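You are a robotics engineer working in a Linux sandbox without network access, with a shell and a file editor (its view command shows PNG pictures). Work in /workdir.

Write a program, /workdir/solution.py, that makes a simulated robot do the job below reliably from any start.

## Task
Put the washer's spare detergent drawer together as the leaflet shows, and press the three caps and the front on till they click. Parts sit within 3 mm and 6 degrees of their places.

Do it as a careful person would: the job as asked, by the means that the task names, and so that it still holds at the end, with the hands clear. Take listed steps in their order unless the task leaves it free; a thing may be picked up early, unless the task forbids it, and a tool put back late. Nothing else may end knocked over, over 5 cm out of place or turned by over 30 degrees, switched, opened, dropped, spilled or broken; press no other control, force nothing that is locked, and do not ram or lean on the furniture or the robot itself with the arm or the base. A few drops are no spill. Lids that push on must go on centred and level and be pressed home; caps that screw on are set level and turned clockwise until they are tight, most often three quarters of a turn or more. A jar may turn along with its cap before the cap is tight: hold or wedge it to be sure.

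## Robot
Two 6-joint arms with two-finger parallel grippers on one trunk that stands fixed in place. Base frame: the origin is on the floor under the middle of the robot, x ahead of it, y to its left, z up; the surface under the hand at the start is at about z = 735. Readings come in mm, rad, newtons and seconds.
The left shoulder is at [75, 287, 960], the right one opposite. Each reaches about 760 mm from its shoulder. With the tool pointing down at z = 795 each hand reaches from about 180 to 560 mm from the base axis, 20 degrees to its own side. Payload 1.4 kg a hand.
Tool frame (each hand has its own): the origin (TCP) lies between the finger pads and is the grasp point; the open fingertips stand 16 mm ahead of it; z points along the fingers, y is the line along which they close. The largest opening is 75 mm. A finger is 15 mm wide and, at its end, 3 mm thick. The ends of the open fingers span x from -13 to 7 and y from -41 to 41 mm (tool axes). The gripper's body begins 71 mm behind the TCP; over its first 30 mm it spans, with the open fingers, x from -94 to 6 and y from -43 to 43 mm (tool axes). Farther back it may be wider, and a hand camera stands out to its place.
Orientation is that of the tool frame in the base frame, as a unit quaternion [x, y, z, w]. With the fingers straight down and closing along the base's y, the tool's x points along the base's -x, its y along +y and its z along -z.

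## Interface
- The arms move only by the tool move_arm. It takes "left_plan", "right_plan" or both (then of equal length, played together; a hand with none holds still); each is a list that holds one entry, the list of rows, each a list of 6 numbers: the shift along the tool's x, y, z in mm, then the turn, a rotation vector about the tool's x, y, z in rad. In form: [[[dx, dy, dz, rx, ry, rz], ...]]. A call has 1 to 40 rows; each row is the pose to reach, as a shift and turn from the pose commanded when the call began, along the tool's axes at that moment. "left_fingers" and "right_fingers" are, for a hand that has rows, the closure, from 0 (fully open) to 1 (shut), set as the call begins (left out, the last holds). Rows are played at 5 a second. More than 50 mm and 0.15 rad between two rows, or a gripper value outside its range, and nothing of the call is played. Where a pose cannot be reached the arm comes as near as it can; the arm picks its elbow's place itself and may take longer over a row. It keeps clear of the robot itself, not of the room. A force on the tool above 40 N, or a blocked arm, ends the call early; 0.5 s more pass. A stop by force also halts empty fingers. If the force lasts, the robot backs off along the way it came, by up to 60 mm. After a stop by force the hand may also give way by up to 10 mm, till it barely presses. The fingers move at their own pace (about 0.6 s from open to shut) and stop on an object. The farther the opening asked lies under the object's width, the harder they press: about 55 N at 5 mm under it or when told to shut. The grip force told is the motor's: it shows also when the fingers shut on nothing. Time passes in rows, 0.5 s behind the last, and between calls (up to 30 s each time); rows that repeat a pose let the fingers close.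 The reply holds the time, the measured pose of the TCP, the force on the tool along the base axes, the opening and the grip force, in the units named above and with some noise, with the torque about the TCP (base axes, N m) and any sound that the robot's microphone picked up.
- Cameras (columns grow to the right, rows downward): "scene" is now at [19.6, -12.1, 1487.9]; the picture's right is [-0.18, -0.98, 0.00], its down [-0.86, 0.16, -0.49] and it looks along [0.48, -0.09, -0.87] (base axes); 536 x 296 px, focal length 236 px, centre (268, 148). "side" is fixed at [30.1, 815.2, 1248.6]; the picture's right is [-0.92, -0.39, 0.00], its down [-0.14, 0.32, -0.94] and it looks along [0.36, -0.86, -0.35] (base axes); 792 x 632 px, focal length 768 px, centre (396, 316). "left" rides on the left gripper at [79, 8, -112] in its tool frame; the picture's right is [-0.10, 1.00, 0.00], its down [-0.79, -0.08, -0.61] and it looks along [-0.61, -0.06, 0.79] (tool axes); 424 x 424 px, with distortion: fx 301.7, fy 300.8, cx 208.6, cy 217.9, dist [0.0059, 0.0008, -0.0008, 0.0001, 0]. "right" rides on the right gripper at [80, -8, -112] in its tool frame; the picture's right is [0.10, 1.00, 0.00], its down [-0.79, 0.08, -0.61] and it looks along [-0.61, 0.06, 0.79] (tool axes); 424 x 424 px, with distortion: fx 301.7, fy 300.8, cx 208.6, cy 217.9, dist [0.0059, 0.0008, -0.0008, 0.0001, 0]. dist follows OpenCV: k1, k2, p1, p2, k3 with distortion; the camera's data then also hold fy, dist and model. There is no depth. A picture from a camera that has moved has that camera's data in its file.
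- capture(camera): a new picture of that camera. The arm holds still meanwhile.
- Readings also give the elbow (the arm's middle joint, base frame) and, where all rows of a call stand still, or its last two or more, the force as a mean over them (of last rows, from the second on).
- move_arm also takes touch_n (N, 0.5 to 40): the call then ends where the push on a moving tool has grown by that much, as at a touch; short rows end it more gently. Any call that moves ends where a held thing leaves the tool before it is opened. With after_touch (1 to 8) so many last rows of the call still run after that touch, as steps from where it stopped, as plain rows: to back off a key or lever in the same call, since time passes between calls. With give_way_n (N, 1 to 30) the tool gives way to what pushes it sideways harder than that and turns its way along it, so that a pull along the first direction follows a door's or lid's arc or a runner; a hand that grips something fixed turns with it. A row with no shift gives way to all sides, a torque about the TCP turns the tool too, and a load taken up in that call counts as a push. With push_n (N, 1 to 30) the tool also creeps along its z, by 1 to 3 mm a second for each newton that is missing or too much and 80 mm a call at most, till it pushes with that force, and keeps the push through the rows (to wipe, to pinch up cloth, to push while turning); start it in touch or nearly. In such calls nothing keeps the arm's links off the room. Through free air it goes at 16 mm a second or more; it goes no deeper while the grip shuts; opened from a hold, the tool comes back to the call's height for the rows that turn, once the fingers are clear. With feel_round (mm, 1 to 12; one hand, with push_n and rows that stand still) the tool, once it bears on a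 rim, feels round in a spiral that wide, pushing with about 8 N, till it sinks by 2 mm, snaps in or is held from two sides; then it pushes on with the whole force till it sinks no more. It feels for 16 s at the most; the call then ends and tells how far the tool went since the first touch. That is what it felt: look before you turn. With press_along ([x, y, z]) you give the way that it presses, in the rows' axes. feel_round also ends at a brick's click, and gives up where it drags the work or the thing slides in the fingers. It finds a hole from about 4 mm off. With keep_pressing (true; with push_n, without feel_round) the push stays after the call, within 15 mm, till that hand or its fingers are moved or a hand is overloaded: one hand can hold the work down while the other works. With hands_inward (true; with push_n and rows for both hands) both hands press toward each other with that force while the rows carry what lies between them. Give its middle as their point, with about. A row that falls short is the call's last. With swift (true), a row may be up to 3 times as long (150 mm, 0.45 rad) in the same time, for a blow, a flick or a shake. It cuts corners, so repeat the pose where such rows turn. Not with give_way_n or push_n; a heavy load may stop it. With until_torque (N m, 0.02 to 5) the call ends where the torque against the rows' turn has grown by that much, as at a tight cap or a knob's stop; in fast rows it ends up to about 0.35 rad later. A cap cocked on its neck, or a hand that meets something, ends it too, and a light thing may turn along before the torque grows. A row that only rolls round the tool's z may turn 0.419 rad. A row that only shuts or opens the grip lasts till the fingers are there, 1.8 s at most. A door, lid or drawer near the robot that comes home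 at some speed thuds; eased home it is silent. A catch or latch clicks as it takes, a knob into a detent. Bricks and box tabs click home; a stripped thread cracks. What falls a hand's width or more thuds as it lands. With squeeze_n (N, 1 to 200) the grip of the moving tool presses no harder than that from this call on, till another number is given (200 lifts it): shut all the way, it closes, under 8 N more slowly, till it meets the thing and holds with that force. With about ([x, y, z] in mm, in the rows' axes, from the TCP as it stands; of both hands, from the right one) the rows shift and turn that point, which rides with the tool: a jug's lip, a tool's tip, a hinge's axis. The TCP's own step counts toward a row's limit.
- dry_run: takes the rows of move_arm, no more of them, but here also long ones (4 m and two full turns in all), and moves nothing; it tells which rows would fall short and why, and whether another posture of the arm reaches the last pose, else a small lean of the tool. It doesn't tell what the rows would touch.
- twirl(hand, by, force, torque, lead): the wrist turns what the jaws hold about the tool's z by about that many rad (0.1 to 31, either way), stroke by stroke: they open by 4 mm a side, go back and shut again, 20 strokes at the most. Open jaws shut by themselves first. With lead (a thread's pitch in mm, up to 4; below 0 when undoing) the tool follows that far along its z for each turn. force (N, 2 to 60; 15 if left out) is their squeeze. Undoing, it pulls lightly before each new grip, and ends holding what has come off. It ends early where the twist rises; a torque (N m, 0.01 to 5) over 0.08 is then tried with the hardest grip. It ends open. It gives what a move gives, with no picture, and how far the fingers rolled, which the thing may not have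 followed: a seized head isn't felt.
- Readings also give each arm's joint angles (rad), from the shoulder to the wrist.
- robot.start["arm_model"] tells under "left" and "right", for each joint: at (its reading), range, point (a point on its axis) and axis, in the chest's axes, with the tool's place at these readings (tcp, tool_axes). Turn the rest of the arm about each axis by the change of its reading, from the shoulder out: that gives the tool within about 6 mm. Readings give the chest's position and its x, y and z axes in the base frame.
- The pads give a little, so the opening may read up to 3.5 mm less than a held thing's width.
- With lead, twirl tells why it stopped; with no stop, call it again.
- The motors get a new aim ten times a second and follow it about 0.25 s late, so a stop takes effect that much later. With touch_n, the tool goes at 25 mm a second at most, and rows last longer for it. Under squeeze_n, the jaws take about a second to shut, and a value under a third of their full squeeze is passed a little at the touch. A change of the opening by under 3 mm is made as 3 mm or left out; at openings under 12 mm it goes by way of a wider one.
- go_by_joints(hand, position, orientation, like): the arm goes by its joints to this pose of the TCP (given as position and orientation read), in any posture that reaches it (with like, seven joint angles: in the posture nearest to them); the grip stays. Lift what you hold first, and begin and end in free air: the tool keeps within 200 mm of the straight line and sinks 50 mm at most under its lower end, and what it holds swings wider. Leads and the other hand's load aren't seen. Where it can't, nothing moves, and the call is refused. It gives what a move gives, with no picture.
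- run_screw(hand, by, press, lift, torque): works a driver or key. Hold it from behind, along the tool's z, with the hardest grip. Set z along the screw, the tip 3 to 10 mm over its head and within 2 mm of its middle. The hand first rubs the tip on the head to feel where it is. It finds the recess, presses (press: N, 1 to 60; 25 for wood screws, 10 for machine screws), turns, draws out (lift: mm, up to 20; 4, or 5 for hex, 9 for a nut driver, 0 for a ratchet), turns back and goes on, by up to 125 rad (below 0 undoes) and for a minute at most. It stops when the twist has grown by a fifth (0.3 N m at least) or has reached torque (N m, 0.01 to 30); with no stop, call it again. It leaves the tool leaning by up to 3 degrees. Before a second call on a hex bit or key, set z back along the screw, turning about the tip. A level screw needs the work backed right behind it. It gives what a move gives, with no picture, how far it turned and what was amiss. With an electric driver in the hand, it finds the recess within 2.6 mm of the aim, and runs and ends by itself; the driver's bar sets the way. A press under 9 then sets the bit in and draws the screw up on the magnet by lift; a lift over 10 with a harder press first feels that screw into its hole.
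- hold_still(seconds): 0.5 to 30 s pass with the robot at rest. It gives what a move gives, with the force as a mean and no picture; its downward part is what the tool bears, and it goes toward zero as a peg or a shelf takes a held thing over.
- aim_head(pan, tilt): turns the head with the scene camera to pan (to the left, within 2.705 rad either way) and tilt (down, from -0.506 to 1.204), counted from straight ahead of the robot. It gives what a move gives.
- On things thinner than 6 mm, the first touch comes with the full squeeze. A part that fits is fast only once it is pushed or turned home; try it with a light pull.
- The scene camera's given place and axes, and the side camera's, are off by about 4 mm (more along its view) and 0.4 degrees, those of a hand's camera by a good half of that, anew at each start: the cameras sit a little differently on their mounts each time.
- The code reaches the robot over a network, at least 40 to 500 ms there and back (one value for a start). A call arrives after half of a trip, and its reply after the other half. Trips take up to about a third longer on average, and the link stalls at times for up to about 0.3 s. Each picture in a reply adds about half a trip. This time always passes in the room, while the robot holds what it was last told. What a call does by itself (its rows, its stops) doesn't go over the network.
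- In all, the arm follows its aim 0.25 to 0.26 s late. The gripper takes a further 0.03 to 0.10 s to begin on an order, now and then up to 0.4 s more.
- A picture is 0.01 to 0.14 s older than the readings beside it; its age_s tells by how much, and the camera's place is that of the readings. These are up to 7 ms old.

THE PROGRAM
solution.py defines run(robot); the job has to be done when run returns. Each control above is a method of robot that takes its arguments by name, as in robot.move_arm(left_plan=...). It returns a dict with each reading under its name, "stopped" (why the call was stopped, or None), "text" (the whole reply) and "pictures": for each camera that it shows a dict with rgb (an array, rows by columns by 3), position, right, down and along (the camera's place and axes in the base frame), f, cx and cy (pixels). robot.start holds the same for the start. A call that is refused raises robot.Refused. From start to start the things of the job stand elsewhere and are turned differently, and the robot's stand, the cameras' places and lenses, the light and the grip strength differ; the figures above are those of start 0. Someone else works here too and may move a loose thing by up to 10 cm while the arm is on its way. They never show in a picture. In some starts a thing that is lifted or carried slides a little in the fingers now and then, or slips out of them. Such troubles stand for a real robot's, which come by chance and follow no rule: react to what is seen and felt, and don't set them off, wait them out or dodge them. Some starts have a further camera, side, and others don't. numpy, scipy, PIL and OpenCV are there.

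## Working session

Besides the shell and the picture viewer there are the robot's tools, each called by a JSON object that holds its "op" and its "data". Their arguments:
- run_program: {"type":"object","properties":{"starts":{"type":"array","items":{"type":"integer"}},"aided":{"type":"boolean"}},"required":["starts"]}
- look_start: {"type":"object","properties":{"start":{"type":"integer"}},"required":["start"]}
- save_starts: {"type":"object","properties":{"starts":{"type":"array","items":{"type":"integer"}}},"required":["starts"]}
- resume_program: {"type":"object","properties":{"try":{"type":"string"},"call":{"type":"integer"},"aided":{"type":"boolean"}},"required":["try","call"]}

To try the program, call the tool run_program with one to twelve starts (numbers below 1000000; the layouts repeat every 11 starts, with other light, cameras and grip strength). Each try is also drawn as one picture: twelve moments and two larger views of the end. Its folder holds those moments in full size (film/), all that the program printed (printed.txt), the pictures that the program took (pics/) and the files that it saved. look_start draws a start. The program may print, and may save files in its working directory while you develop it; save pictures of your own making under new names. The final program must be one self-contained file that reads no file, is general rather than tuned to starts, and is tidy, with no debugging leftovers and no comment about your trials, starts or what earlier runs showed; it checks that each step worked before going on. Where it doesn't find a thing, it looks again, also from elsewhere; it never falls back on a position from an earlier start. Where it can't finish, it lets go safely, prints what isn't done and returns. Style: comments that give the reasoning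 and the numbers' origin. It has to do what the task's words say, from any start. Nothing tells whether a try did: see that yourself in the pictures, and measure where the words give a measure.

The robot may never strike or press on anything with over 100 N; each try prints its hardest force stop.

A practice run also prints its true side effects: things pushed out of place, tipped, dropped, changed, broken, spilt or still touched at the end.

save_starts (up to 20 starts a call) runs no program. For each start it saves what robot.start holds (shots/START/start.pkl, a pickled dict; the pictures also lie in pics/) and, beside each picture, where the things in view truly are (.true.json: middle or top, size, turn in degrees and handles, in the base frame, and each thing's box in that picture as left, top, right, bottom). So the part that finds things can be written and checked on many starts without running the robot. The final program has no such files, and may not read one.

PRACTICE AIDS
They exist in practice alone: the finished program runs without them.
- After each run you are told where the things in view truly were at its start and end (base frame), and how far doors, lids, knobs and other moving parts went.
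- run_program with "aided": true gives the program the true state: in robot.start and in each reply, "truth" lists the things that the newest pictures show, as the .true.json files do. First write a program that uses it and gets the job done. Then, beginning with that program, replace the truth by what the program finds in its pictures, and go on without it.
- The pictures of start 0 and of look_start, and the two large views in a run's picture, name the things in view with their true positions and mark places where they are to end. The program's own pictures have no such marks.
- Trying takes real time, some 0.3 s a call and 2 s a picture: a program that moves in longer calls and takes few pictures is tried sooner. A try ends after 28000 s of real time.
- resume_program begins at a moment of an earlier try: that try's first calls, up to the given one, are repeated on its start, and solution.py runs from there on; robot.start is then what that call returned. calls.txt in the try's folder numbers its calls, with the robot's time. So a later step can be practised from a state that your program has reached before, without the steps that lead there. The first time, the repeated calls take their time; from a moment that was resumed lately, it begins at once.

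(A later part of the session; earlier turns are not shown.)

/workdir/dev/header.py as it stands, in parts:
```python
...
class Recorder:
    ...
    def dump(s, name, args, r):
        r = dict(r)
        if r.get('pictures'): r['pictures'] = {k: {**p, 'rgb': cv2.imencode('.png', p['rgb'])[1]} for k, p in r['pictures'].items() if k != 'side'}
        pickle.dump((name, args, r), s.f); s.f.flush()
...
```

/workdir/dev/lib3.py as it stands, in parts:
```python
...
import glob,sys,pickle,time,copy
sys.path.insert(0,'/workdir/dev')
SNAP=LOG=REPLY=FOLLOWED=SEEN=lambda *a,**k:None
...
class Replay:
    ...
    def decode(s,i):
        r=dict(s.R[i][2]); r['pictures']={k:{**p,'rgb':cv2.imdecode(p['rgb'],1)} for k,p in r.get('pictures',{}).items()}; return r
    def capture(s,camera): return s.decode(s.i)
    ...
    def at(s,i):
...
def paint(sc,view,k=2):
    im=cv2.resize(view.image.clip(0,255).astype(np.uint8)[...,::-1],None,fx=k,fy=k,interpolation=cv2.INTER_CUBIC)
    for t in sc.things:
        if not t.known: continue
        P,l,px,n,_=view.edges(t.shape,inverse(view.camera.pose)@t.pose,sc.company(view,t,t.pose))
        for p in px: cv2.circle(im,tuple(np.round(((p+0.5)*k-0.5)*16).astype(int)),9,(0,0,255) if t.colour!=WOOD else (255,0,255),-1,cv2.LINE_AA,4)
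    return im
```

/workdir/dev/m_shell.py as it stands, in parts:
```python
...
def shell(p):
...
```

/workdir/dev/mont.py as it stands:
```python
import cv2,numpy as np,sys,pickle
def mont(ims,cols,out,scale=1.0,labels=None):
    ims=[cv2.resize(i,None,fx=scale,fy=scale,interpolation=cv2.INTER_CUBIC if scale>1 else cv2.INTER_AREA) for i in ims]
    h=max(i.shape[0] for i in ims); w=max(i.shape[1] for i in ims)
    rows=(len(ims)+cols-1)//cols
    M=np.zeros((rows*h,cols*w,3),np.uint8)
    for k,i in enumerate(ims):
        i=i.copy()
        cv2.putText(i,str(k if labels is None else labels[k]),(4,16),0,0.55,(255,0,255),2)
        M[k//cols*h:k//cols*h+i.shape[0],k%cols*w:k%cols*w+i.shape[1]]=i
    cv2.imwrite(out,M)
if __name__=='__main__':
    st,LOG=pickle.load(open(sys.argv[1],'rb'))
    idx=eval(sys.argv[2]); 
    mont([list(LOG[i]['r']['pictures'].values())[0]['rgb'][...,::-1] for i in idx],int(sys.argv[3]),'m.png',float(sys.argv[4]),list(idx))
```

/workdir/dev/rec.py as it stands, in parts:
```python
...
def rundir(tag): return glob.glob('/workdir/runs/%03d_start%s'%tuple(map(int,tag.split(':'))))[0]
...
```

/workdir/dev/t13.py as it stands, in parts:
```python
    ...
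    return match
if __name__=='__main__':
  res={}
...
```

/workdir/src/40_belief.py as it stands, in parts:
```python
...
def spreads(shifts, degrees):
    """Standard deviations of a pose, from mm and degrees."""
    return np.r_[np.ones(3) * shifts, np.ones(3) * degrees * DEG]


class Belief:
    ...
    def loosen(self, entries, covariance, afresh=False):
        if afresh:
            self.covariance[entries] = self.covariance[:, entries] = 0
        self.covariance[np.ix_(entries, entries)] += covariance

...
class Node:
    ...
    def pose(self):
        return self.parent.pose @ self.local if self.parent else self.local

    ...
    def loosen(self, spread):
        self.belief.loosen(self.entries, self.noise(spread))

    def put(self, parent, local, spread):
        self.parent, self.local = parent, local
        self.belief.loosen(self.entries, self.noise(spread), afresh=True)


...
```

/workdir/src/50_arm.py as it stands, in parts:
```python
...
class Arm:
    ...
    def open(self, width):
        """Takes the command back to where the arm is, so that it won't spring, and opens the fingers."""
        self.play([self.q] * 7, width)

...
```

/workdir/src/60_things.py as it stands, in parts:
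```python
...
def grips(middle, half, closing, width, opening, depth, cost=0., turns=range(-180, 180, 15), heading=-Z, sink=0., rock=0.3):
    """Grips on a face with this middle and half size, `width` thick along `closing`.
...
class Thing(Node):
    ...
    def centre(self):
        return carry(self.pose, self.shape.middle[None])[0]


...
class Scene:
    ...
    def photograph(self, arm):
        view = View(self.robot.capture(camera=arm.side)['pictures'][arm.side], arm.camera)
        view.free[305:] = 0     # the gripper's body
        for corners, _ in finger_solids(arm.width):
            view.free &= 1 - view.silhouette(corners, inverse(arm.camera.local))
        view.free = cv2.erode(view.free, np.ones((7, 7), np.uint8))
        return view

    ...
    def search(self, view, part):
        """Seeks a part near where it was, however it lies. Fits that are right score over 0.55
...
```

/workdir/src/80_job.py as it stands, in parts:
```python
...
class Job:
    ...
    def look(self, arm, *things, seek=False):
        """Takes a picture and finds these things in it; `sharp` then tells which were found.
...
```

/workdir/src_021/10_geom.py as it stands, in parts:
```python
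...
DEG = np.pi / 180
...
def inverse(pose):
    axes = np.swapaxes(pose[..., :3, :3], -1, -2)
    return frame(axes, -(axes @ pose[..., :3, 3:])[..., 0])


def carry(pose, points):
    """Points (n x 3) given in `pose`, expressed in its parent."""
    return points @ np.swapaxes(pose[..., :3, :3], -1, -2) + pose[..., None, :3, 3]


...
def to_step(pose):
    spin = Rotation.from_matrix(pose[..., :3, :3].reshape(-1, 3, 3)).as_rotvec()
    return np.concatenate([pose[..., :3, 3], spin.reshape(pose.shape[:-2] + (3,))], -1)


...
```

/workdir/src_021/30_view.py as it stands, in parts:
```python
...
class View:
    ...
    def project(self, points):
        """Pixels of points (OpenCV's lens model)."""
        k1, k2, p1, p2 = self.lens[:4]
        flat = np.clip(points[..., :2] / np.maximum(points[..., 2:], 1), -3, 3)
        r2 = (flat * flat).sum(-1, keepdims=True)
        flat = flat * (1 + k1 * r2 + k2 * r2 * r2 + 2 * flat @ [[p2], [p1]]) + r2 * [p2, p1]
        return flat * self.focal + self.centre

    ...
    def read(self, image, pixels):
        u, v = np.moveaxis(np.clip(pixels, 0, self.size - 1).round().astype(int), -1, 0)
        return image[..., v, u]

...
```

View /workdir/m.png

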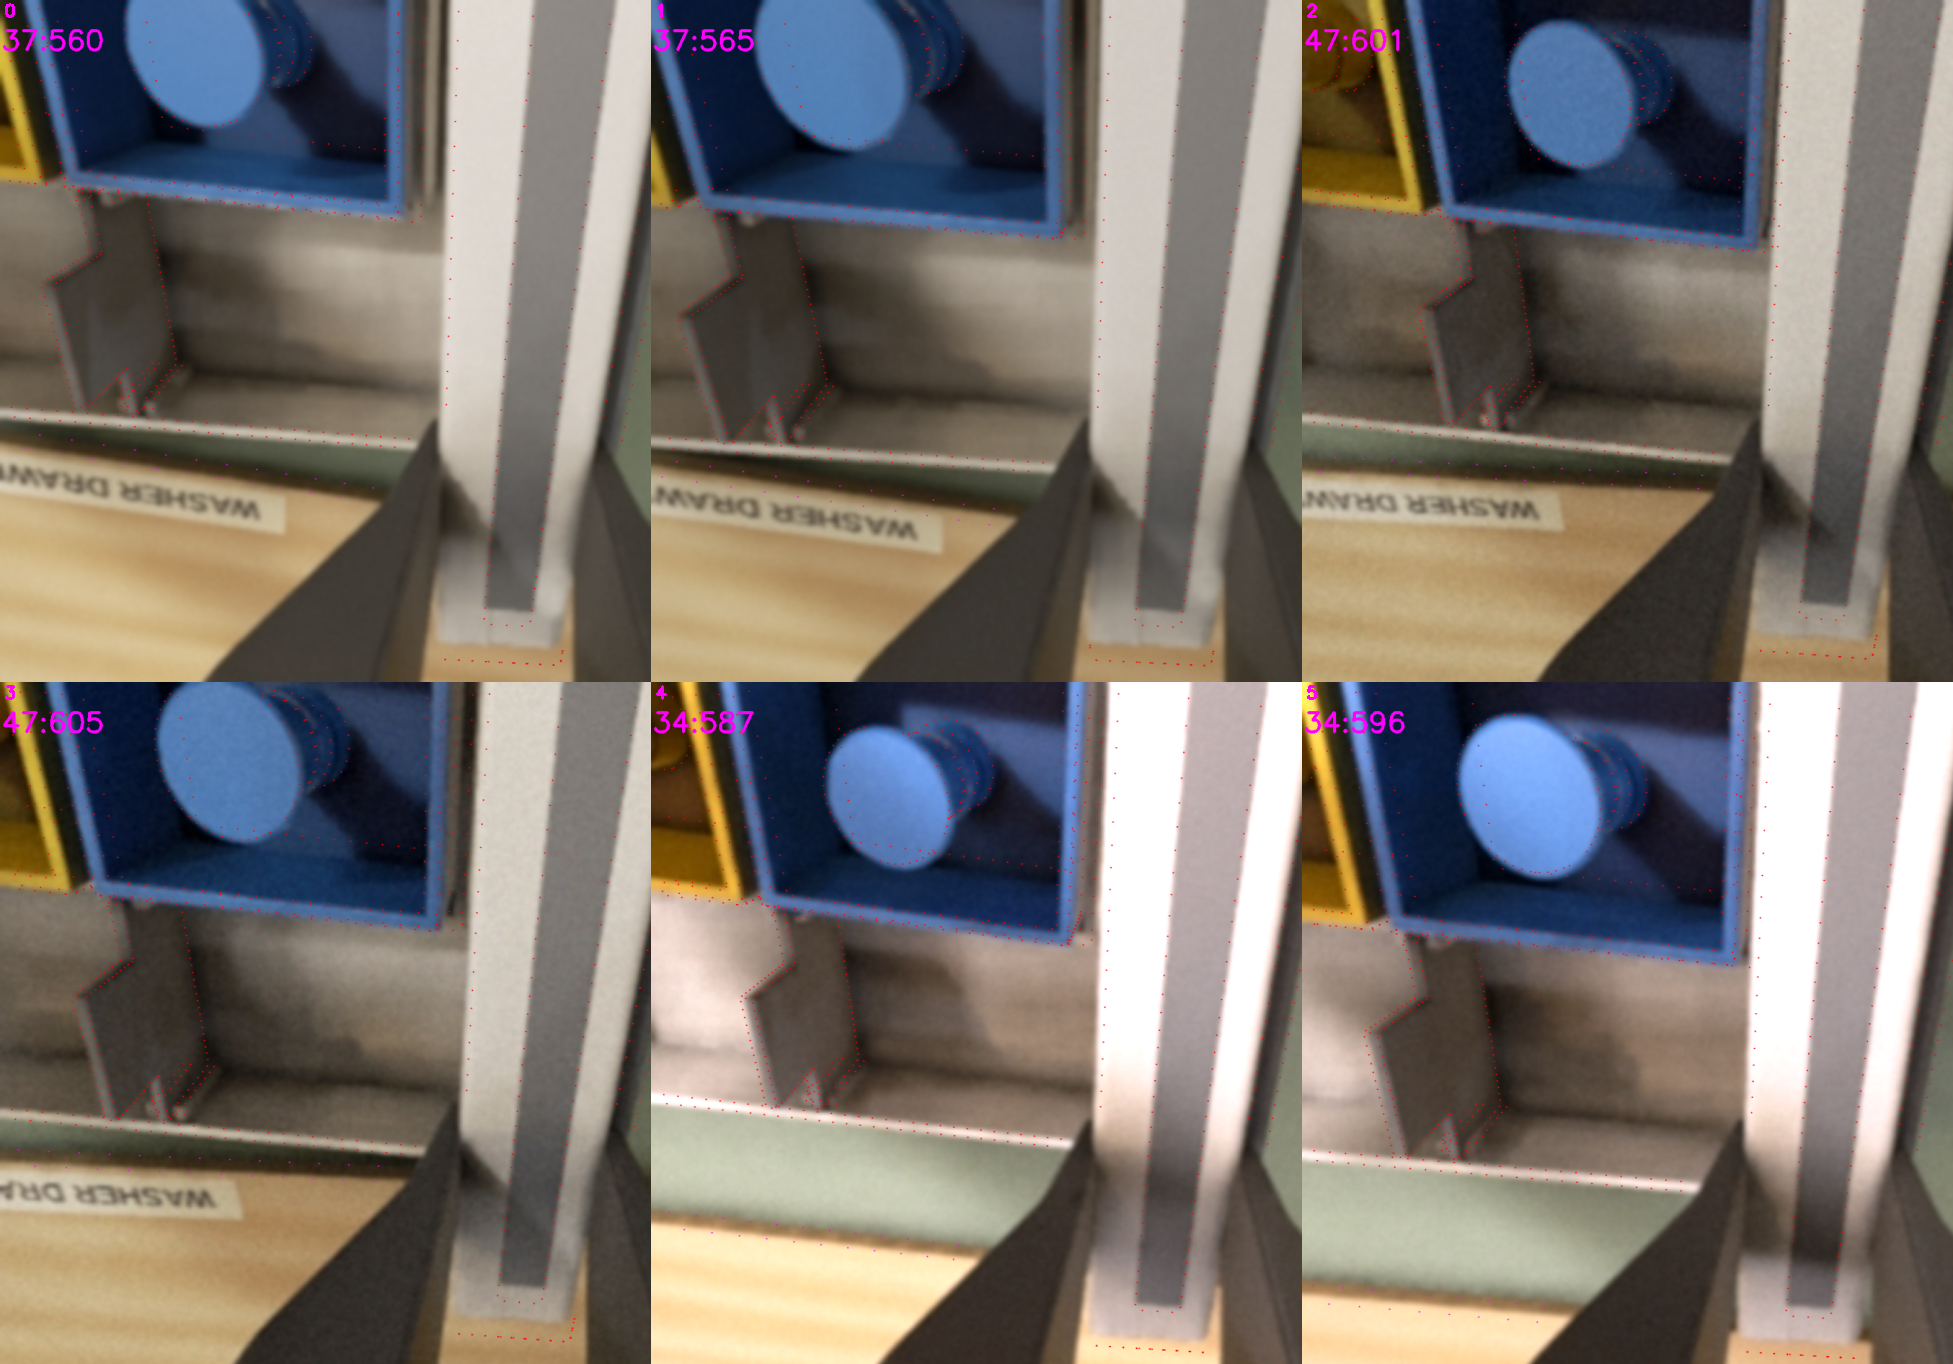

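```bash
cd /workdir && for s in "35 blue" "41 yellow" "42 blue" "43 green" "46 yellow" "46 blue"; do set -- $s; echo == $s; grep "PART $2 cap" -A900 runs/022_start$1/log.txt | grep -E "hop|dipped|hooked|went|sounded|ASTRAY|TROUBLE|rests|gripped|follow $2 cap" | cut -c1-90 | awk '/hop/{buf=""} {buf=buf "\n" $0} /went/{n++; if(n==3){print buf; exit}}'; done
```

```text
== 35 blue

453 1139   hop blue cap left 11.2 23.6 42.0 lean 16 last True [289.  83. 757.]
455 1149       follow blue cap 0.75 jump 6.0 1.2
457 1152       follow blue cap 0.72 jump 2.4 0.3
463 1167    gripped 23.1 23.6 [-0.7  0.7 -1.  -0.   0.   0.2]
465 1170       follow blue cap 0.72 jump 2.7 2.2
467 1178       follow blue cap 0.63 jump 4.2 1.2
467 1178       ASTRAY
467 1178       follow blue cap 0.83 jump 12.7 9.4
469 1183       follow blue cap 0.77 jump 19.6 0.1
470 1187    dipped [-2.4 -2.6 -0.3 -0.6  0.1 -0.4]
471 1194    hooked [-3.  -0.9 -1.9 -0.4  1.6  0.2]
472 1197    went [-3.7 -0.3 18.9  0.1  1.4  0. ]
472 1197    sounded 1.9
474 1209    went [-4.1 -2.8 21.1 -0.4  1.5 -0.1]
477 1214       follow blue cap 0.80 jump 15.8 0.5
479 1219       follow blue cap 0.72 jump 18.1 0.4
482 1227       follow blue cap 0.76 jump 18.3 0.2
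483 1231    dipped [-2.3  0.7 -0.8 -0.1  0.1  0. ]
484 1238    hooked [-3.5  1.4  0.5  0.3  2.1 -0.2]
485 1241    went [-4.3  1.3 21.4  0.4  2.  -0.1]
== 41 yellow

287  639   hop yellow cap right 9.9 23.6 42.0 lean 15 last True [272. -15. 756.]
289  645       follow yellow cap 0.78 jump 1.7 0.6
291  648       follow yellow cap 0.68 jump 4.1 0.7
298  662    gripped 22.7 23.6 [-2.3  0.7  0.9  0.1  0.1  0.4]
300  664       follow yellow cap 0.71 jump 15.0 7.6
302  673       follow yellow cap 0.85 jump 14.4 0.0
305  682       follow yellow cap 0.75 jump 14.2 0.1
308  690       follow yellow cap 0.84 jump 13.7 0.2
309  694    dipped [ 0.4 -0.7  3.   0.1 -0.2 -0.1]
310  702    hooked [-1.5 -1.4  5.3 -0.1  0.9 -0.3]
311  704    went [-2.1 -1.7 26.1 -0.2  0.3 -0.2]
311  704    sounded -5.3
313  715    went [-1.4 -3.4 20.7 -0.4  0.1 -0.1]
316  720       follow yellow cap 0.87 jump 10.0 1.6
318  725       follow yellow cap 0.81 jump 8.3 0.3
319  729    dipped [-1.6  1.3 -1.3  0.3 -0.1 -0.2]
320  736    hooked [-2.4 -1.7  0.5 -0.2  1.2  0.3]
321  738    went [-3.1 -1.  20.5 -0.2  0.9  0.3]
== 42 blue

467 1134   hop blue cap left 1.9 23.6 42.0 lean 0 last True [ 348. -109.  756.]
469 1142       follow blue cap 0.77 jump 2.8 0.6
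471 1146       follow blue cap 0.76 jump 0.6 0.3
476 1157    gripped 22.5 23.6 [ 1.4  0.6  0.6 -0.3  0.2  0.1]
478 1160       follow blue cap 0.80 jump 2.0 1.4
481 1172       follow blue cap 0.71 jump 3.0 0.2
483 1178       follow blue cap 0.67 jump 3.5 0.2
483 1178       ASTRAY
483 1178       follow blue cap 0.78 jump 27.0 20.9
486 1187       follow blue cap 0.83 jump 35.5 0.1
488 1192       follow blue cap 0.84 jump 35.3 0.1
489 1196    dipped [-1.6  0.1 -1.4  0.2 -0.2  0.1]
490 1203    hooked [ 4.7 -0.5 -6.2 -0.1 -0.6  0.1]
494 1213    went [ 0.7  4.6  4.5  1.1 -0.4  0.3]
495 1213       follow blue cap 0.52 jump 29.7 0.5
498 1220       follow blue cap 0.90 jump 30.0 1.4
501 1229       follow blue cap 0.73 jump 30.5 0.1
503 1234       follow blue cap 0.82 jump 31.5 0.5
504 1238    dipped [-2.7 -1.1 -1.7 -0.5  0.2  0. ]
505 1246    hooked [ 6.3  0.6 -6.3  0.4 -0.3 -0.2]
506 1248    went [ 6.1  0.5 12.7  0.7 -1.1 -0.1]
506 1248    sounded 8.1
509 1262    went [-2.   3.7  7.8  1.5  0.7  0.3]
== 43 green

444  941   hop green cap right 1.6 23.6 42.0 lean 0 last True [347.  90. 757.]
446  945       follow green cap 0.66 jump 6.5 0.8
448  948       follow green cap 0.66 jump 4.9 0.4
455  960    gripped 22.9 23.6 [ 1.4  1.2  0.8 -0.3  0.1  0.4]
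457  963       follow green cap 0.78 jump 7.4 3.7
459  968       follow green cap 0.62 jump 9.3 0.4
462  976       follow green cap 0.56 jump 9.1 0.7
462  976       ASTRAY
462  976       follow green cap 0.63 jump 8.3 8.1
465  984       follow green cap 0.64 jump 14.0 0.5
468  992       follow green cap 0.65 jump 13.9 0.2
469  996    dipped [-2.6 -0.2  0.2  0.3  0.2 -0.4]
470 1003    hooked [-1.7  1.2  0.8  0.1  0.9  0.1]
471 1006    went [-2.7  0.4 21.5  0.1  0.8  0.1]
471 1006    sounded -0.7
473 1016    went [-1.6  3.5 20.4  0.2  0.8 -0.2]
476 1020       follow green cap 0.65 jump 13.3 0.2
479 1028       follow green cap 0.59 jump 13.5 0.2
482 1036       follow green cap 0.62 jump 13.9 0.2
484 1041       follow green cap 0.61 jump 14.1 0.2
485 1044    dipped [-0.  -1.9 -1.7  0.1 -0.2 -0.1]
486 1051    hooked [ 0.   0.3  0.3 -0.3  0.2  0.3]
487 1054    went [-1.1  0.  20.7 -0.2  0.4  0.1]
== 46 yellow

316  629   hop yellow cap right 12.4 23.6 42.0 lean 16 last True [276.   7. 757.]
318  635       follow yellow cap 0.85 jump 1.6 0.9
320  638       follow yellow cap 0.79 jump 0.7 0.4
327  650    gripped 22.7 23.6 [-1.9  0.4  0.6  0.  -0.2  0.3]
329  652       follow yellow cap 0.52 jump 4.2 1.3
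331  660       follow yellow cap 0.78 jump 4.9 0.4
334  668       follow yellow cap 0.61 jump 14.5 1.1
334  668       ASTRAY
334  668       follow yellow cap 0.67 jump 5.5 7.9
336  673       follow yellow cap 0.71 jump 9.1 0.4
337  677    dipped [-0.9 -0.5  4.3  0.1 -0.3  0.2]
338  684    hooked [-3.1 -2.3  5.6 -0.8  1.2  0.4]
339  687    went [-3.6 -2.9 27.3 -0.8  1.2  0.3]
339  687    sounded -6.5
341  698    went [-2.5 -3.7 19.8 -0.5  0.8  0.4]
344  702       follow yellow cap 0.73 jump 17.1 3.2
346  707       ASTRAY
346  707       follow yellow cap 0.77 jump 16.2 0.5
348  712       follow yellow cap 0.76 jump 12.4 0.1
348  712       ASTRAY
348  712       follow yellow cap 0.94 jump 2.8 4.0
350  716       follow yellow cap 0.93 jump 1.9 1.5
351  720    dipped [ 0.7 -0.1 -0.3  0.4 -1.6  0.4]
352  727    hooked [-0.2 -2.5  1.8 -0.7  0.5  0.4]
353  729    went [-0.7 -2.9 22.6 -0.8  0.6  0.4]
== 46 blue

509 1074   hop blue cap left 12.1 23.6 42.0 lean 15 last True [328. 160. 757.]
511 1084       follow blue cap 0.79 jump 7.3 0.6
513 1086       follow blue cap 0.70 jump 3.6 0.1
519 1097    gripped 23.0 23.6 [-0.7  0.1  0.  -0.1  0.1 -0. ]
521 1099       follow blue cap 0.82 jump 4.5 2.7
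523 1104       follow blue cap 0.59 jump 3.6 2.0
523 1104       ASTRAY
523 1104       follow blue cap 0.81 jump 11.4 7.6
525 1108       follow blue cap 0.71 jump 19.9 1.2
526 1112    dipped [ 2.6 -2.9 -0.4 -1.4 -0.7 -0.1]
527 1119    hooked [ 1.9 -3.6  0.1 -1.4 -1.   0.4]
528 1121    went [ 1.9 -4.  20.9 -1.3 -1.   0.1]
528 1121    sounded -0.1
530 1132    went [ 0.9 -3.3 21.  -0.7 -1.  -0.1]
533 1136       follow blue cap 0.77 jump 11.4 1.3
535 1141       follow blue cap 0.70 jump 16.3 1.1
536 1144    dipped [ 0.7 -3.2  0.1 -0.9 -0.6 -0.1]
537 1151    hooked [ 0.2 -4.4  0.3 -1.8 -0.1 -0.1]
538 1154    went [ 0.1 -4.8 21.6 -1.5 -0.4  0. ]
```

```bash
cd /workdir && export OMP_NUM_THREADS=1 && cat > /tmp/c.py <<'E'
import sys; sys.path.insert(0,'/workdir/dev')
from lib3 import *
ims=[]
for st,idx in ((35,(457,465,467,469)),(41,(291,300,302,308)),(42,(471,478,481,483)),(43,(448,457,459,468)),(46,(320,329,331,336)),(46,(513,521,523,525))):
    rp=Replay(f'22:{st}')
    for n,i in enumerate(idx):
        arm,things=rp.at(i); sc=rp.scene; t=things[-1]
        if n==1: first=t.local.copy()
        if n: t.local=first
        else: rp.job.look(arm,*things)
        v=sc.photograph(arm); k=4
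        im=paint(sc,v,k); c=(v.project(carry(inverse(arm.camera.pose),t.centre[None]))[0]*k).astype(int)+300; im=np.pad(im,((300,300),(300,300),(0,0)))
        im=im[c[1]-200:c[1]+240,c[0]-170:c[0]+170].copy(); cv2.putText(im,'%s:%d'%(st,i),(2,50),0,0.9,(255,0,255),2); ims.append(im)
mont(ims,8,'/workdir/m.png',0.72)
E
python3 /tmp/c.py
```

```text
(no output)
```

View /workdir/m.png

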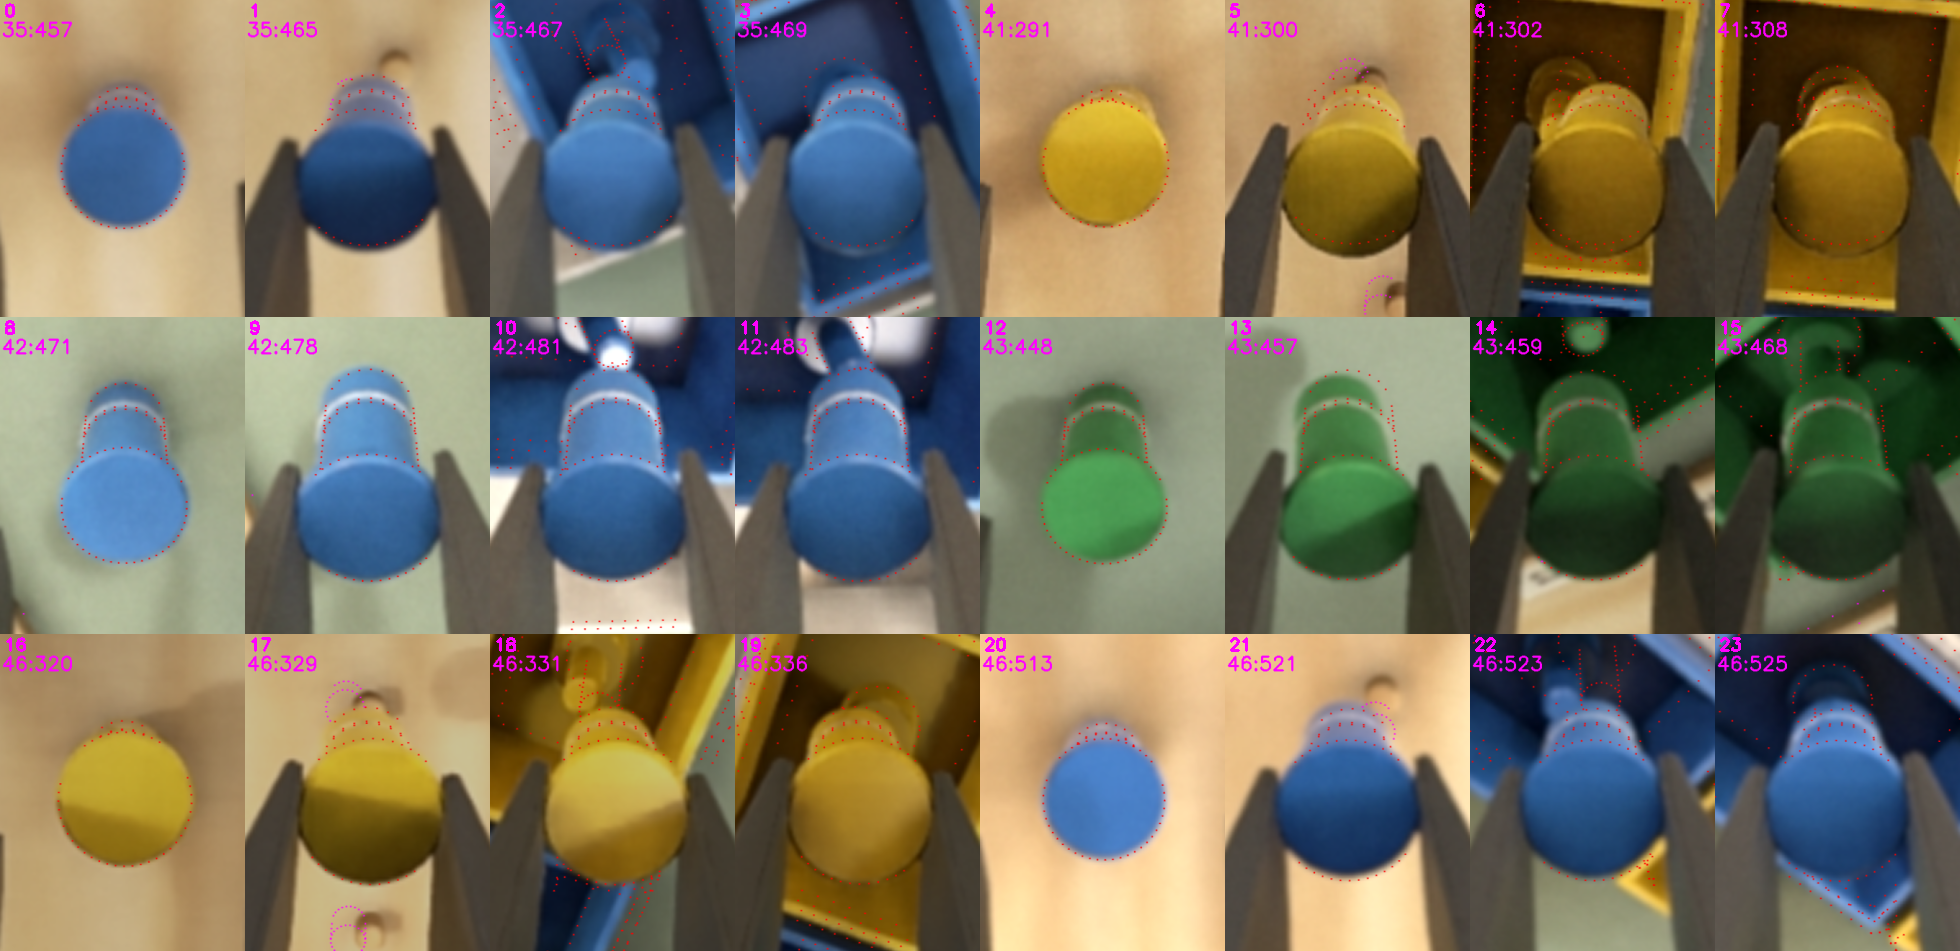

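```bash
cd /workdir && export OMP_NUM_THREADS=1 && cat > dev/held_data.py <<'E'
# gathers the sequences of looks at held parts (from pick to first contact)
from lib3 import *
import re
seqs=[]
for tag in sys.argv[2:]:
    rp=Replay(tag); log=open(rundir(tag)+'/log.txt').read().split('\n')
    ev=[(int(l.split()[0]),l) for l in log if re.search('gripped|dipped|set down|swing|TROUBLE',l) and l.split()[0].isdigit()]
    for (a,l),(b,m) in zip(ev,ev[1:]):
        if 'gripped' not in l: continue
        looks=[]
        for i in sorted(rp.snaps):
            if a<i<=b:
                arm,things=rp.at(i); t=arm.held
                if t is None or t not in things: continue
                sc=rp.scene
                if not looks: head=dict(tag=tag,part=sc.parts.index(t),name=t.name,side=arm.side,grip=arm.grip,local=t.local.copy(),end=m.split()[2])
                others=[(sc.things.index(o),inverse(arm.camera.pose)@o.pose) for o in sc.things[1:] if o.known and o is not t]
                looks.append(dict(i=i,picture=rp.R[i][2]['pictures'][arm.side],mount=arm.camera.local.copy(),gains=arm.camera.gains,width=arm.width,others=others,pose=arm.pose))
        if looks:
            after=[l for l in log if ' went ' in l and int(l.split()[0])>=b]
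            head['went']=float(after[0].split('[')[1].split()[2]) if 'dipped' in m and after else None
            seqs.append(dict(head,looks=looks))
    print(tag,len(seqs),flush=True)
pickle.dump(seqs,open(sys.argv[1],'wb'))
E
(python3 dev/held_data.py /tmp/h21.pkl $(for s in $(seq 31 41); do echo 21:$s; done) > /tmp/o1.txt 2>&1 &  python3 dev/held_data.py /tmp/h22.pkl $(for s in 31 34 35 37 41 42 43 44 45 46 47; do echo 22:$s; done) > /tmp/o2.txt 2>&1; wait); tail -2 /tmp/o1.txt /tmp/o2.txt; ls -la /tmp/h2*.pkl; cat src/20_shape.py | head -80
```

```text
-rw-r--r-- 1 agent agent 151078751 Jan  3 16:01 /tmp/h21.pkl
-rw-r--r-- 1 agent agent 151923068 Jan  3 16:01 /tmp/h22.pkl


# ------------------------------------------------------------------ shapes

TABLE, WOOD, WHITE, GREY, GREEN, YELLOW, BLUE, PRINT = range(8)


def box(x0, x1, y0, y1, z0, z1):
    return np.transpose(grid((x0, x1), (y0, y1), (z0, z1))).astype(float)


def drum(radius, z0, z1):
    """An upright cylinder as a prism of 24 sides, true to 0.4 % of its radius."""
    angle, z = grid(np.arange(24) * 15 * DEG, (z0, z1))
    return np.c_[1.004 * radius * np.c_[np.cos(angle), np.sin(angle)], z]


def chamfered(x0, x1, y0, y1, z0, z1, c):
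    """A box with its edges cut off at 45 degrees, to stand for a rounded one."""
    return np.vstack([box(*np.add((x0, x1, y0, y1, z0, z1), np.kron(c * (1 - axis), (1, -1))))
                      for axis in EYE])


class Shape:
    """A union of convex solids, given as (corners, colour), with points on its edges."""

    def __init__(self, solids, spacing=3., creases=True):
        planes, marks = [], []
        for corners, _ in solids:
            hull = ConvexHull(corners)
            planes.append(np.unique(hull.equations.round(6), axis=0))
            for face, k in itertools.product(range(len(hull.simplices)), range(3)):
                other = hull.neighbors[face, k]
                n1, n2 = hull.equations[[face, other], :3]
                a, b = corners[np.delete(hull.simplices[face], k)]
                if other > face and n1 @ n2 < 0.9999 and norm(b - a) > 1:
                    count = max(1, round(norm(b - a) / spacing))
                    marks += [(a + (i + 0.5) / count * (b - a), (b - a) / count, n1, n2)
                              for i in range(count)]
        self.colours = np.array([colour for _, colour in solids])
        self.planes = np.vstack(planes).astype(np.float32)
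        self.first = np.cumsum([0] + [len(p) for p in planes[:-1]])
        self.boxes = [((c.max(0) + c.min(0)) / 2, np.ptp(c, axis=0) / 2) for c, _ in solids]
        corners = np.vstack([c for c, _ in solids])
        self.corners = corners[ConvexHull(corners).vertices]
        self.middle = (corners.max(0) + corners.min(0)) / 2
        self.half = np.ptp(corners, axis=0) / 2
        # An edge shows only where both of its faces lie open to the air.
        point, step, n1, n2 = np.swapaxes(marks, 0, 1)
        cosine = (n1 * n2).sum(1, keepdims=True)
        bare = ~(self.holds(point + 0.1 * (n1 + unit(cosine * n1 - n2)))
                 | self.holds(point + 0.1 * (n2 + unit(cosine * n2 - n1))))
        self.point, self.step, self.n1, self.n2 = point[bare], step[bare], n1[bare], n2[bare]
        self.sharp = (cosine[bare, 0] < 0.5) & creases

    def holds(self, points):
        depth = points @ self.planes[:, :3].T + self.planes[:, 3]
        return (np.maximum.reduceat(depth, self.first, axis=1) < 0).any(1)

    def hit(self, eye, rays):
        """Where each ray (of length 1) first enters a solid, and that solid's colour."""
        slope = rays.astype(np.float32) @ self.planes[:, :3].T + np.float32(1e-12)
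        way = -(self.planes @ np.append(eye, 1).astype(np.float32)) / slope
        enter = np.maximum.reduceat(np.where(slope < 0, way, -np.inf), self.first, axis=1)
        leave = np.minimum.reduceat(np.where(slope > 0, way, np.inf), self.first, axis=1)
        enter[(leave < enter + 0.2) | (leave < 0)] = np.inf
        return enter.min(1), self.colours[enter.argmin(1)]

    def outline(self, eye):
        """Numbers of the edge points in sight, and which of them lie on a rim, where one of the
        two faces is turned away. A round side shows only there."""
        rays = self.point - eye
        # A flat face seen at under 5 degrees mirrors what is behind it, and its far edges vanish.
        least = np.sin(5 * DEG) * self.sharp
        a, b = ((unit(rays) * normal).sum(1) < -least for normal in (self.n1, self.n2))
        seen = np.nonzero(np.where(self.sharp, a | b, a != b))[0]
        seen = seen[self.hit(eye, unit(rays[seen]))[0] > norm(rays[seen], axis=1) - 1]
        return seen, (a != b)[seen]tail: option used in invalid context -- 2
```

```bash
cd /workdir && export OMP_NUM_THREADS=1 && cat > dev/held.py <<'E'
# held.py FILE kinds [patch.py]: replays the looks at held parts
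import lib3
from lib3 import *
rp=Replay('22:31'); job=rp.job; sc=rp.scene; rp.at(min(k for k in rp.snaps if k>60)); cov0=sc.belief.covariance*0
notes=[]
lib3.LOG=lambda *a: notes.append('A') if 'ASTRAY' in a[0] else None
lib3.FOLLOWED=lambda s,v,t,score,g,p: notes.append('%.2f'%score)
def setup(seq,look):
    arm=sc.arms[seq['side']=='right']; part=sc.parts[seq['part']]
    p=look['picture']; rp.capture=lambda camera:{'pictures':{camera:{**p,'rgb':cv2.imdecode(p['rgb'],1)}}}
    arm.reply=dict(arm.reply); arm.reply[arm.side+'_width']=look['width']; arm.camera.gains=look['gains']
    for t in sc.things:
        if t is not part: t.known=False; t.done=False
    for k,rel in look['others']: t=sc.things[k]; t.parent=None; t.local=arm.camera.pose@rel; t.known=True
    return arm,part
def track(seq,each=None):
    sc.belief.covariance=cov0.copy(); sc.shell.figure=sc.shell.shape
    for a in sc.arms: a.held=None
    arm=sc.arms[seq['side']=='right']; part=sc.parts[seq['part']]; grip=part.grips[seq['grip']]
    arm.camera.put(arm,seq['looks'][0]['mount'],spreads(0.2,0.05))
    arm.held,arm.grip=part,seq['grip']; part.known=part.sharp=True
    part.put(arm,seq['local'],START(arm,grip))
    if grip.rock>1: ROCK(arm,part,grip)
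    out=[]
    for look in seq['looks']:
        setup(seq,look); notes.clear(); part.sharp=True; ok=job.look(arm,part)
        rel=part.local@inverse(seq['local']); cam=inverse(seq['looks'][0]['mount'])@arm.camera.local
        out.append((look['i'],np.r_[part.local[:3,3]-seq['local'][:3,3],to_step(rel)[3:]/DEG],' '.join(notes),ok))
        if each: each(look,arm,part)
    return out
START=lambda arm,grip: spreads((1.2,0.3,1.2),(0.5,2,0.5))
ROCK=lambda arm,part,grip: part.loosen(arm.slippage)
def load(f,kinds): return [s for s in pickle.load(open(f,'rb')) if s['name'].split()[-1] in kinds]
if __name__=='__main__':
    if len(sys.argv)>4: exec(open(sys.argv[4]).read())
    res=[]
    for seq in load(sys.argv[1],sys.argv[2].split(',')):
        out=track(seq); res.append(({k:v for k,v in seq.items() if k!='looks'},out))
    pickle.dump(res,open(sys.argv[3],'wb'))
E
cat > dev/held_sum.py <<'E'
import pickle,sys,numpy as np
np.set_printoptions(suppress=True,linewidth=220,precision=1)
res=sum((pickle.load(open(f,'rb')) for f in sys.argv[2:]),[]); lim=float(sys.argv[1])
for kind in sorted({h['name'].split()[-1] for h,_ in res}):
    r=[(h,o) for h,o in res if h['name'].split()[-1]==kind]; d=np.array([o[-1][1] for h,o in r])
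    print(kind,len(r),'mean',d.mean(0),'median abs',np.median(np.abs(d),0),'90%',np.percentile(np.abs(d),90,0),'astray',sum(any('A' in x[2] for x in o) for h,o in r),'lost',sum(not x[3] for h,o in r for x in o))
    for h,o in r:
        if np.abs(o[-1][1][:3]).max()>lim or any('A' in x[2] or not x[3] for x in o): print('    ',h['tag'],h['name'][:6],o[-1][1],h['went'],' | '.join('%d %s'%(x[0],x[2]) for x in o))
E
time (python3 dev/held.py /tmp/h21.pkl cap,front /tmp/r1.pkl & python3 dev/held.py /tmp/h22.pkl cap,front /tmp/r2.pkl; wait); python3 dev/held_sum.py 5 /tmp/r1.pkl /tmp/r2.pkl | cut -c1-200
```

```text
cap 126 mean [ 0.1 -0.3  0.2  0.6  0.6  0. ] median abs [0.9 0.9 0.8 1.5 1.7 0. ] 90% [2.9 3.  2.7 4.7 6.  0.2] astray 25 lost 1
     21:31 yellow [ 2.3  4.2 -1.3 -6.5  4.4  0.1] 19.6 280 0.57 | 283 0.70 A 0.76 | 286 0.75
     21:32 blue c [ 1.2 -1.2  1.7  2.3  2.1  0. ] None 374 0.33 | 376 0.93 | 378 0.93
     21:32 green  [ 3.8 -2.2  4.1  4.3  7.3 -0. ] None 442 0.80 A 0.86 | 444 0.93
     21:34 blue c [ 0.1  0.3  1.  -0.7 -0.7 -0. ] 0.4 563 0.80 | 565 0.66 | 568 0.63 | 570 0.63 A 0.69
     21:35 yellow [-4.2 -0.9  5.2  1.5 -8.7 -0.1] None 386 0.67 | 388 0.69 | 390 0.68
     21:37 blue c [ 0.3 -1.   1.1  1.2  0.5 -0. ] 2.4 358 0.77 | 360 0.65 | 362 0.58 A 0.65
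     21:38 green  [-2.8  0.9 -2.6 -1.2 -8.5 -0.2] 18.9 308 0.79 | 310 0.75 A 0.85 | 313 0.64 | 315 0.68 | 317 0.64
     21:38 blue c [ 0.4  0.   1.3 -0.   1.1 -0. ] None 438 0.83 | 440 0.90 | 442 0.88 A 0.94
     21:39 blue c [ 0.3 -1.5 -0.2  2.9  1.3  0. ] None 387 0.79 | 389 0.85 A 0.93 | 391 0.94
     21:40 green  [-2.8  0.3  2.9 -0.3 -6.   0.1] -1.8 422 0.76 | 424 0.64 A 0.71 | 427 0.67 | 430 0.67 | 433 0.66
     21:40 blue c [-3.7  1.2  4.1 -1.7 -7.5 -0.2] 1.8 508 0.74 | 510 0.66 A 0.74 | 513 0.71 | 516 0.71
     21:41 green  [-0.6  5.4 -0.9 -8.4  0.2 -0. ] -5.2 462 0.71 A 0.76 | 464 0.81 | 467 0.74
     22:31 green  [  2.2 -12.7  -2.9  24.9   4.9   0.3] None 418 0.56 A 0.74 | 420 0.88 | 422 0.84
     22:34 green  [ 1.3 -0.7  0.4  1.2  2.5 -0. ] None 416 0.88 | 418 0.73 A 0.87 | 420 0.85
     22:34 green  [-3.3  1.3  2.5 -2.  -5.8 -0.3] 20.6 434 0.66 | 436 0.54 A 0.62 | 438 0.57 A 0.64 | 440 0.70
     22:35 blue c [-6.2 -0.9  2.7  1.3 -7.   0. ] 18.9 465 0.73 | 467 0.63 A 0.80 | 469 0.75
     22:41 yellow [ 0.8  3.2 -3.8 -4.8  2.4 -0. ] 26.1 300 0.72 A 0.81 | 302 0.75 | 305 0.69 | 308 0.73
     22:41 blue c [ 0.9 -0.7  0.6  1.3  2.   0. ] None 504 0.88 | 506 0.93 | 508 0.91 A 0.96
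     22:42 green  [ 4.2 -9.2 -0.9 18.9  9.3 -1.7] None 348 0.63 | 350 0.71 A 0.82 | 352 0.74 A 0.94
     22:42 blue c [ 2.7 -0.7 -1.5  0.8  4.4 -0.1] 4.5 478 0.80 | 481 0.70 | 483 0.68 | 486 0.59 A 0.65 | 488 0.66
     22:42 blue c [-18.8 -13.   -6.6  19.1 -25.8  -0.7] None 694 0.39 A 0.54 | 696 0.75 | 698 0.67 A 0.78
     22:44 green  [-2.5  1.6  1.3 -2.1 -4.2  0. ] 19.4 457 0.65 | 459 0.71 | 462 0.64 A 0.72 | 465 0.74
     22:45 yellow [-11.5  -8.4  -7.6  13.5 -17.2   1.2] 3.6 350 0.67 | 352 0.69 | 355 0.67 | 358 0.64 | 361 0.64 A 0.72
     22:45 green  [ 0.1  0.7 -0.4 -1.8  2.   0. ] None 401 0.89 | 403 0.79 A 0.90 | 405 0.91
     22:45 green  [-3.1  0.7  4.7 -0.8 -5.6 -0.1] 0.9 420 0.71 | 422 0.67 | 424 0.56 A 0.65 | 427 0.69
     22:45 blue c [ 2.6 -2.1  6.   4.1  6.3  0. ] None 474 0.77 | 476 0.88 | 478 0.95
     22:46 yellow [-0.4 -1.   1.   1.7  0.6  0. ] 27.3 329 0.52 | 331 0.77 | 334 0.61 A 0.77 | 336 0.69 A 0.75
     22:46 blue c [-2.9 -1.3  2.1  1.8 -5.4  0.2] 20.9 521 0.82 | 523 0.59 A 0.82 | 525 0.70
front 57 mean [-0.5  0.2  0.7 -0.2  0.3 -0.2] median abs [1.3 0.6 0.9 0.8 0.7 0.5] 90% [3.6 1.7 3.5 1.8 4.  1.1] astray 10 lost 2
     21:31 front [ 4.7  0.4  3.   0.1  5.1 -1.4] None 659 0.35 | 661 0.67 | 663 0.65
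     21:32 front [ 1.3  1.1  4.8 -1.2 -0.6 -1.5] None 558 0.60 | 560 0.48 A 0.58 | 562 0.62
     21:34 front [ 1.5  0.7  4.3 -0.8  3.8 -0.1] None 610 0.57 | 612 0.54 A 0.66 | 614 0.68
     21:35 front [-0.1 -0.  -0.  -1.4  0.2  0.2] None 591 0.34 | 593 0.57 | 595 0.59
     22:31 front [ 3.6  0.8  2.7 -0.6  4.7 -0.8] None 484 0.43 | 486 0.58 A 0.75 | 488 0.67
     22:34 front [ 1.6  0.4  3.7 -0.4  4.4 -0.3] None 545 0.56 | 547 0.57 | 549 0.61 A 0.67
     22:34 front [-5.6 -0.2  0.5  0.6 -3.2 -0.3] 32.1 585 0.45 | 587 0.51 | 590 0.49 | 593 0.52 | 596 0.53
     22:43 front [ 1.9  0.7  3.5 -1.   4.1  1.2] None 541 0.46 | 543 0.58 A 0.71 | 545 0.61
     22:43 front [ 0.1  1.3  3.5 -1.2 -0.3 -1.1] None 562 0.69 | 564 0.57 | 566 0.56 A 0.63
     22:45 front [ 2.3  0.5  5.3 -1.   4.6  0.5] None 547 0.57 | 549 0.60 A 0.68 | 551 0.69
     22:46 front [-1.7  0.6 -0.4 -0.2 -0.1  1.1] None 616 0.43 A 0.49 | 618 0.42 A 0.52 | 620 0.57
     22:46 front [ 1.4  1.2  1.4 -1.3  4.  -0.1] None 638 0.62 A 0.71 | 640 0.59 | 642 0.55 A 0.60
     22:47 front [ 2.3 -0.7  6.7  1.2  1.7 -0.1] -6.1 704 0.46 A 0.58 | 706 0.63 | 709 0.65 | 712 0.64 | 714 0.62
real	1m23.771s
user	2m40.043s
sys	0m1.647s
```

```bash
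cd /workdir && export OMP_NUM_THREADS=1 && cat > dev/held_show.py <<'E'
# held_show.py "21:31:280 ..." cols scale halfsize : looks of a sequence with the pick prior drawn (frozen)
from held import *
want=[w.rsplit(':',1) for w in sys.argv[1].split()]; H=int(sys.argv[4]); ims=[]
for f in '/tmp/h21.pkl','/tmp/h22.pkl':
    for seq in pickle.load(open(f,'rb')):
        if [seq['tag'],str(seq['looks'][0]['i'])] not in want: continue
        L=seq['looks']
        for look in (L[0],L[len(L)//2],L[-1]):
            arm=sc.arms[seq['side']=='right']; arm.camera.local=look['mount']
            arm,part=setup(seq,look); part.parent=arm; part.local=seq['local']; part.known=True
            for t in sc.things:
                if t is not part: t.known=False
            v=sc.photograph(arm); k=4 if H<300 else 2
            im=paint(sc,v,k); c=(v.project(carry(inverse(arm.camera.pose),part.centre[None]))[0]*k).astype(int)+600; im=np.pad(im,((600,600),(600,600),(0,0)))
            im=(im[c[1]-H:c[1]+H+40,c[0]-H+30:c[0]+H-30] if H<300 else im[600:1260,600+100:600+750]).copy(); cv2.putText(im,'%s:%d'%(seq['tag'],look['i']),(2,55),0,0.9,(255,0,255),2); ims.append(im)
mont(ims,int(sys.argv[2]),'/workdir/m.png',float(sys.argv[3]))
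E
python3 dev/held_show.py "22:31:418 22:42:348 22:45:350 21:38:308 21:40:508 21:35:386 21:32:442 22:42:694 22:45:474 22:45:420" 6 0.8 200
```

```text
(no output)
```

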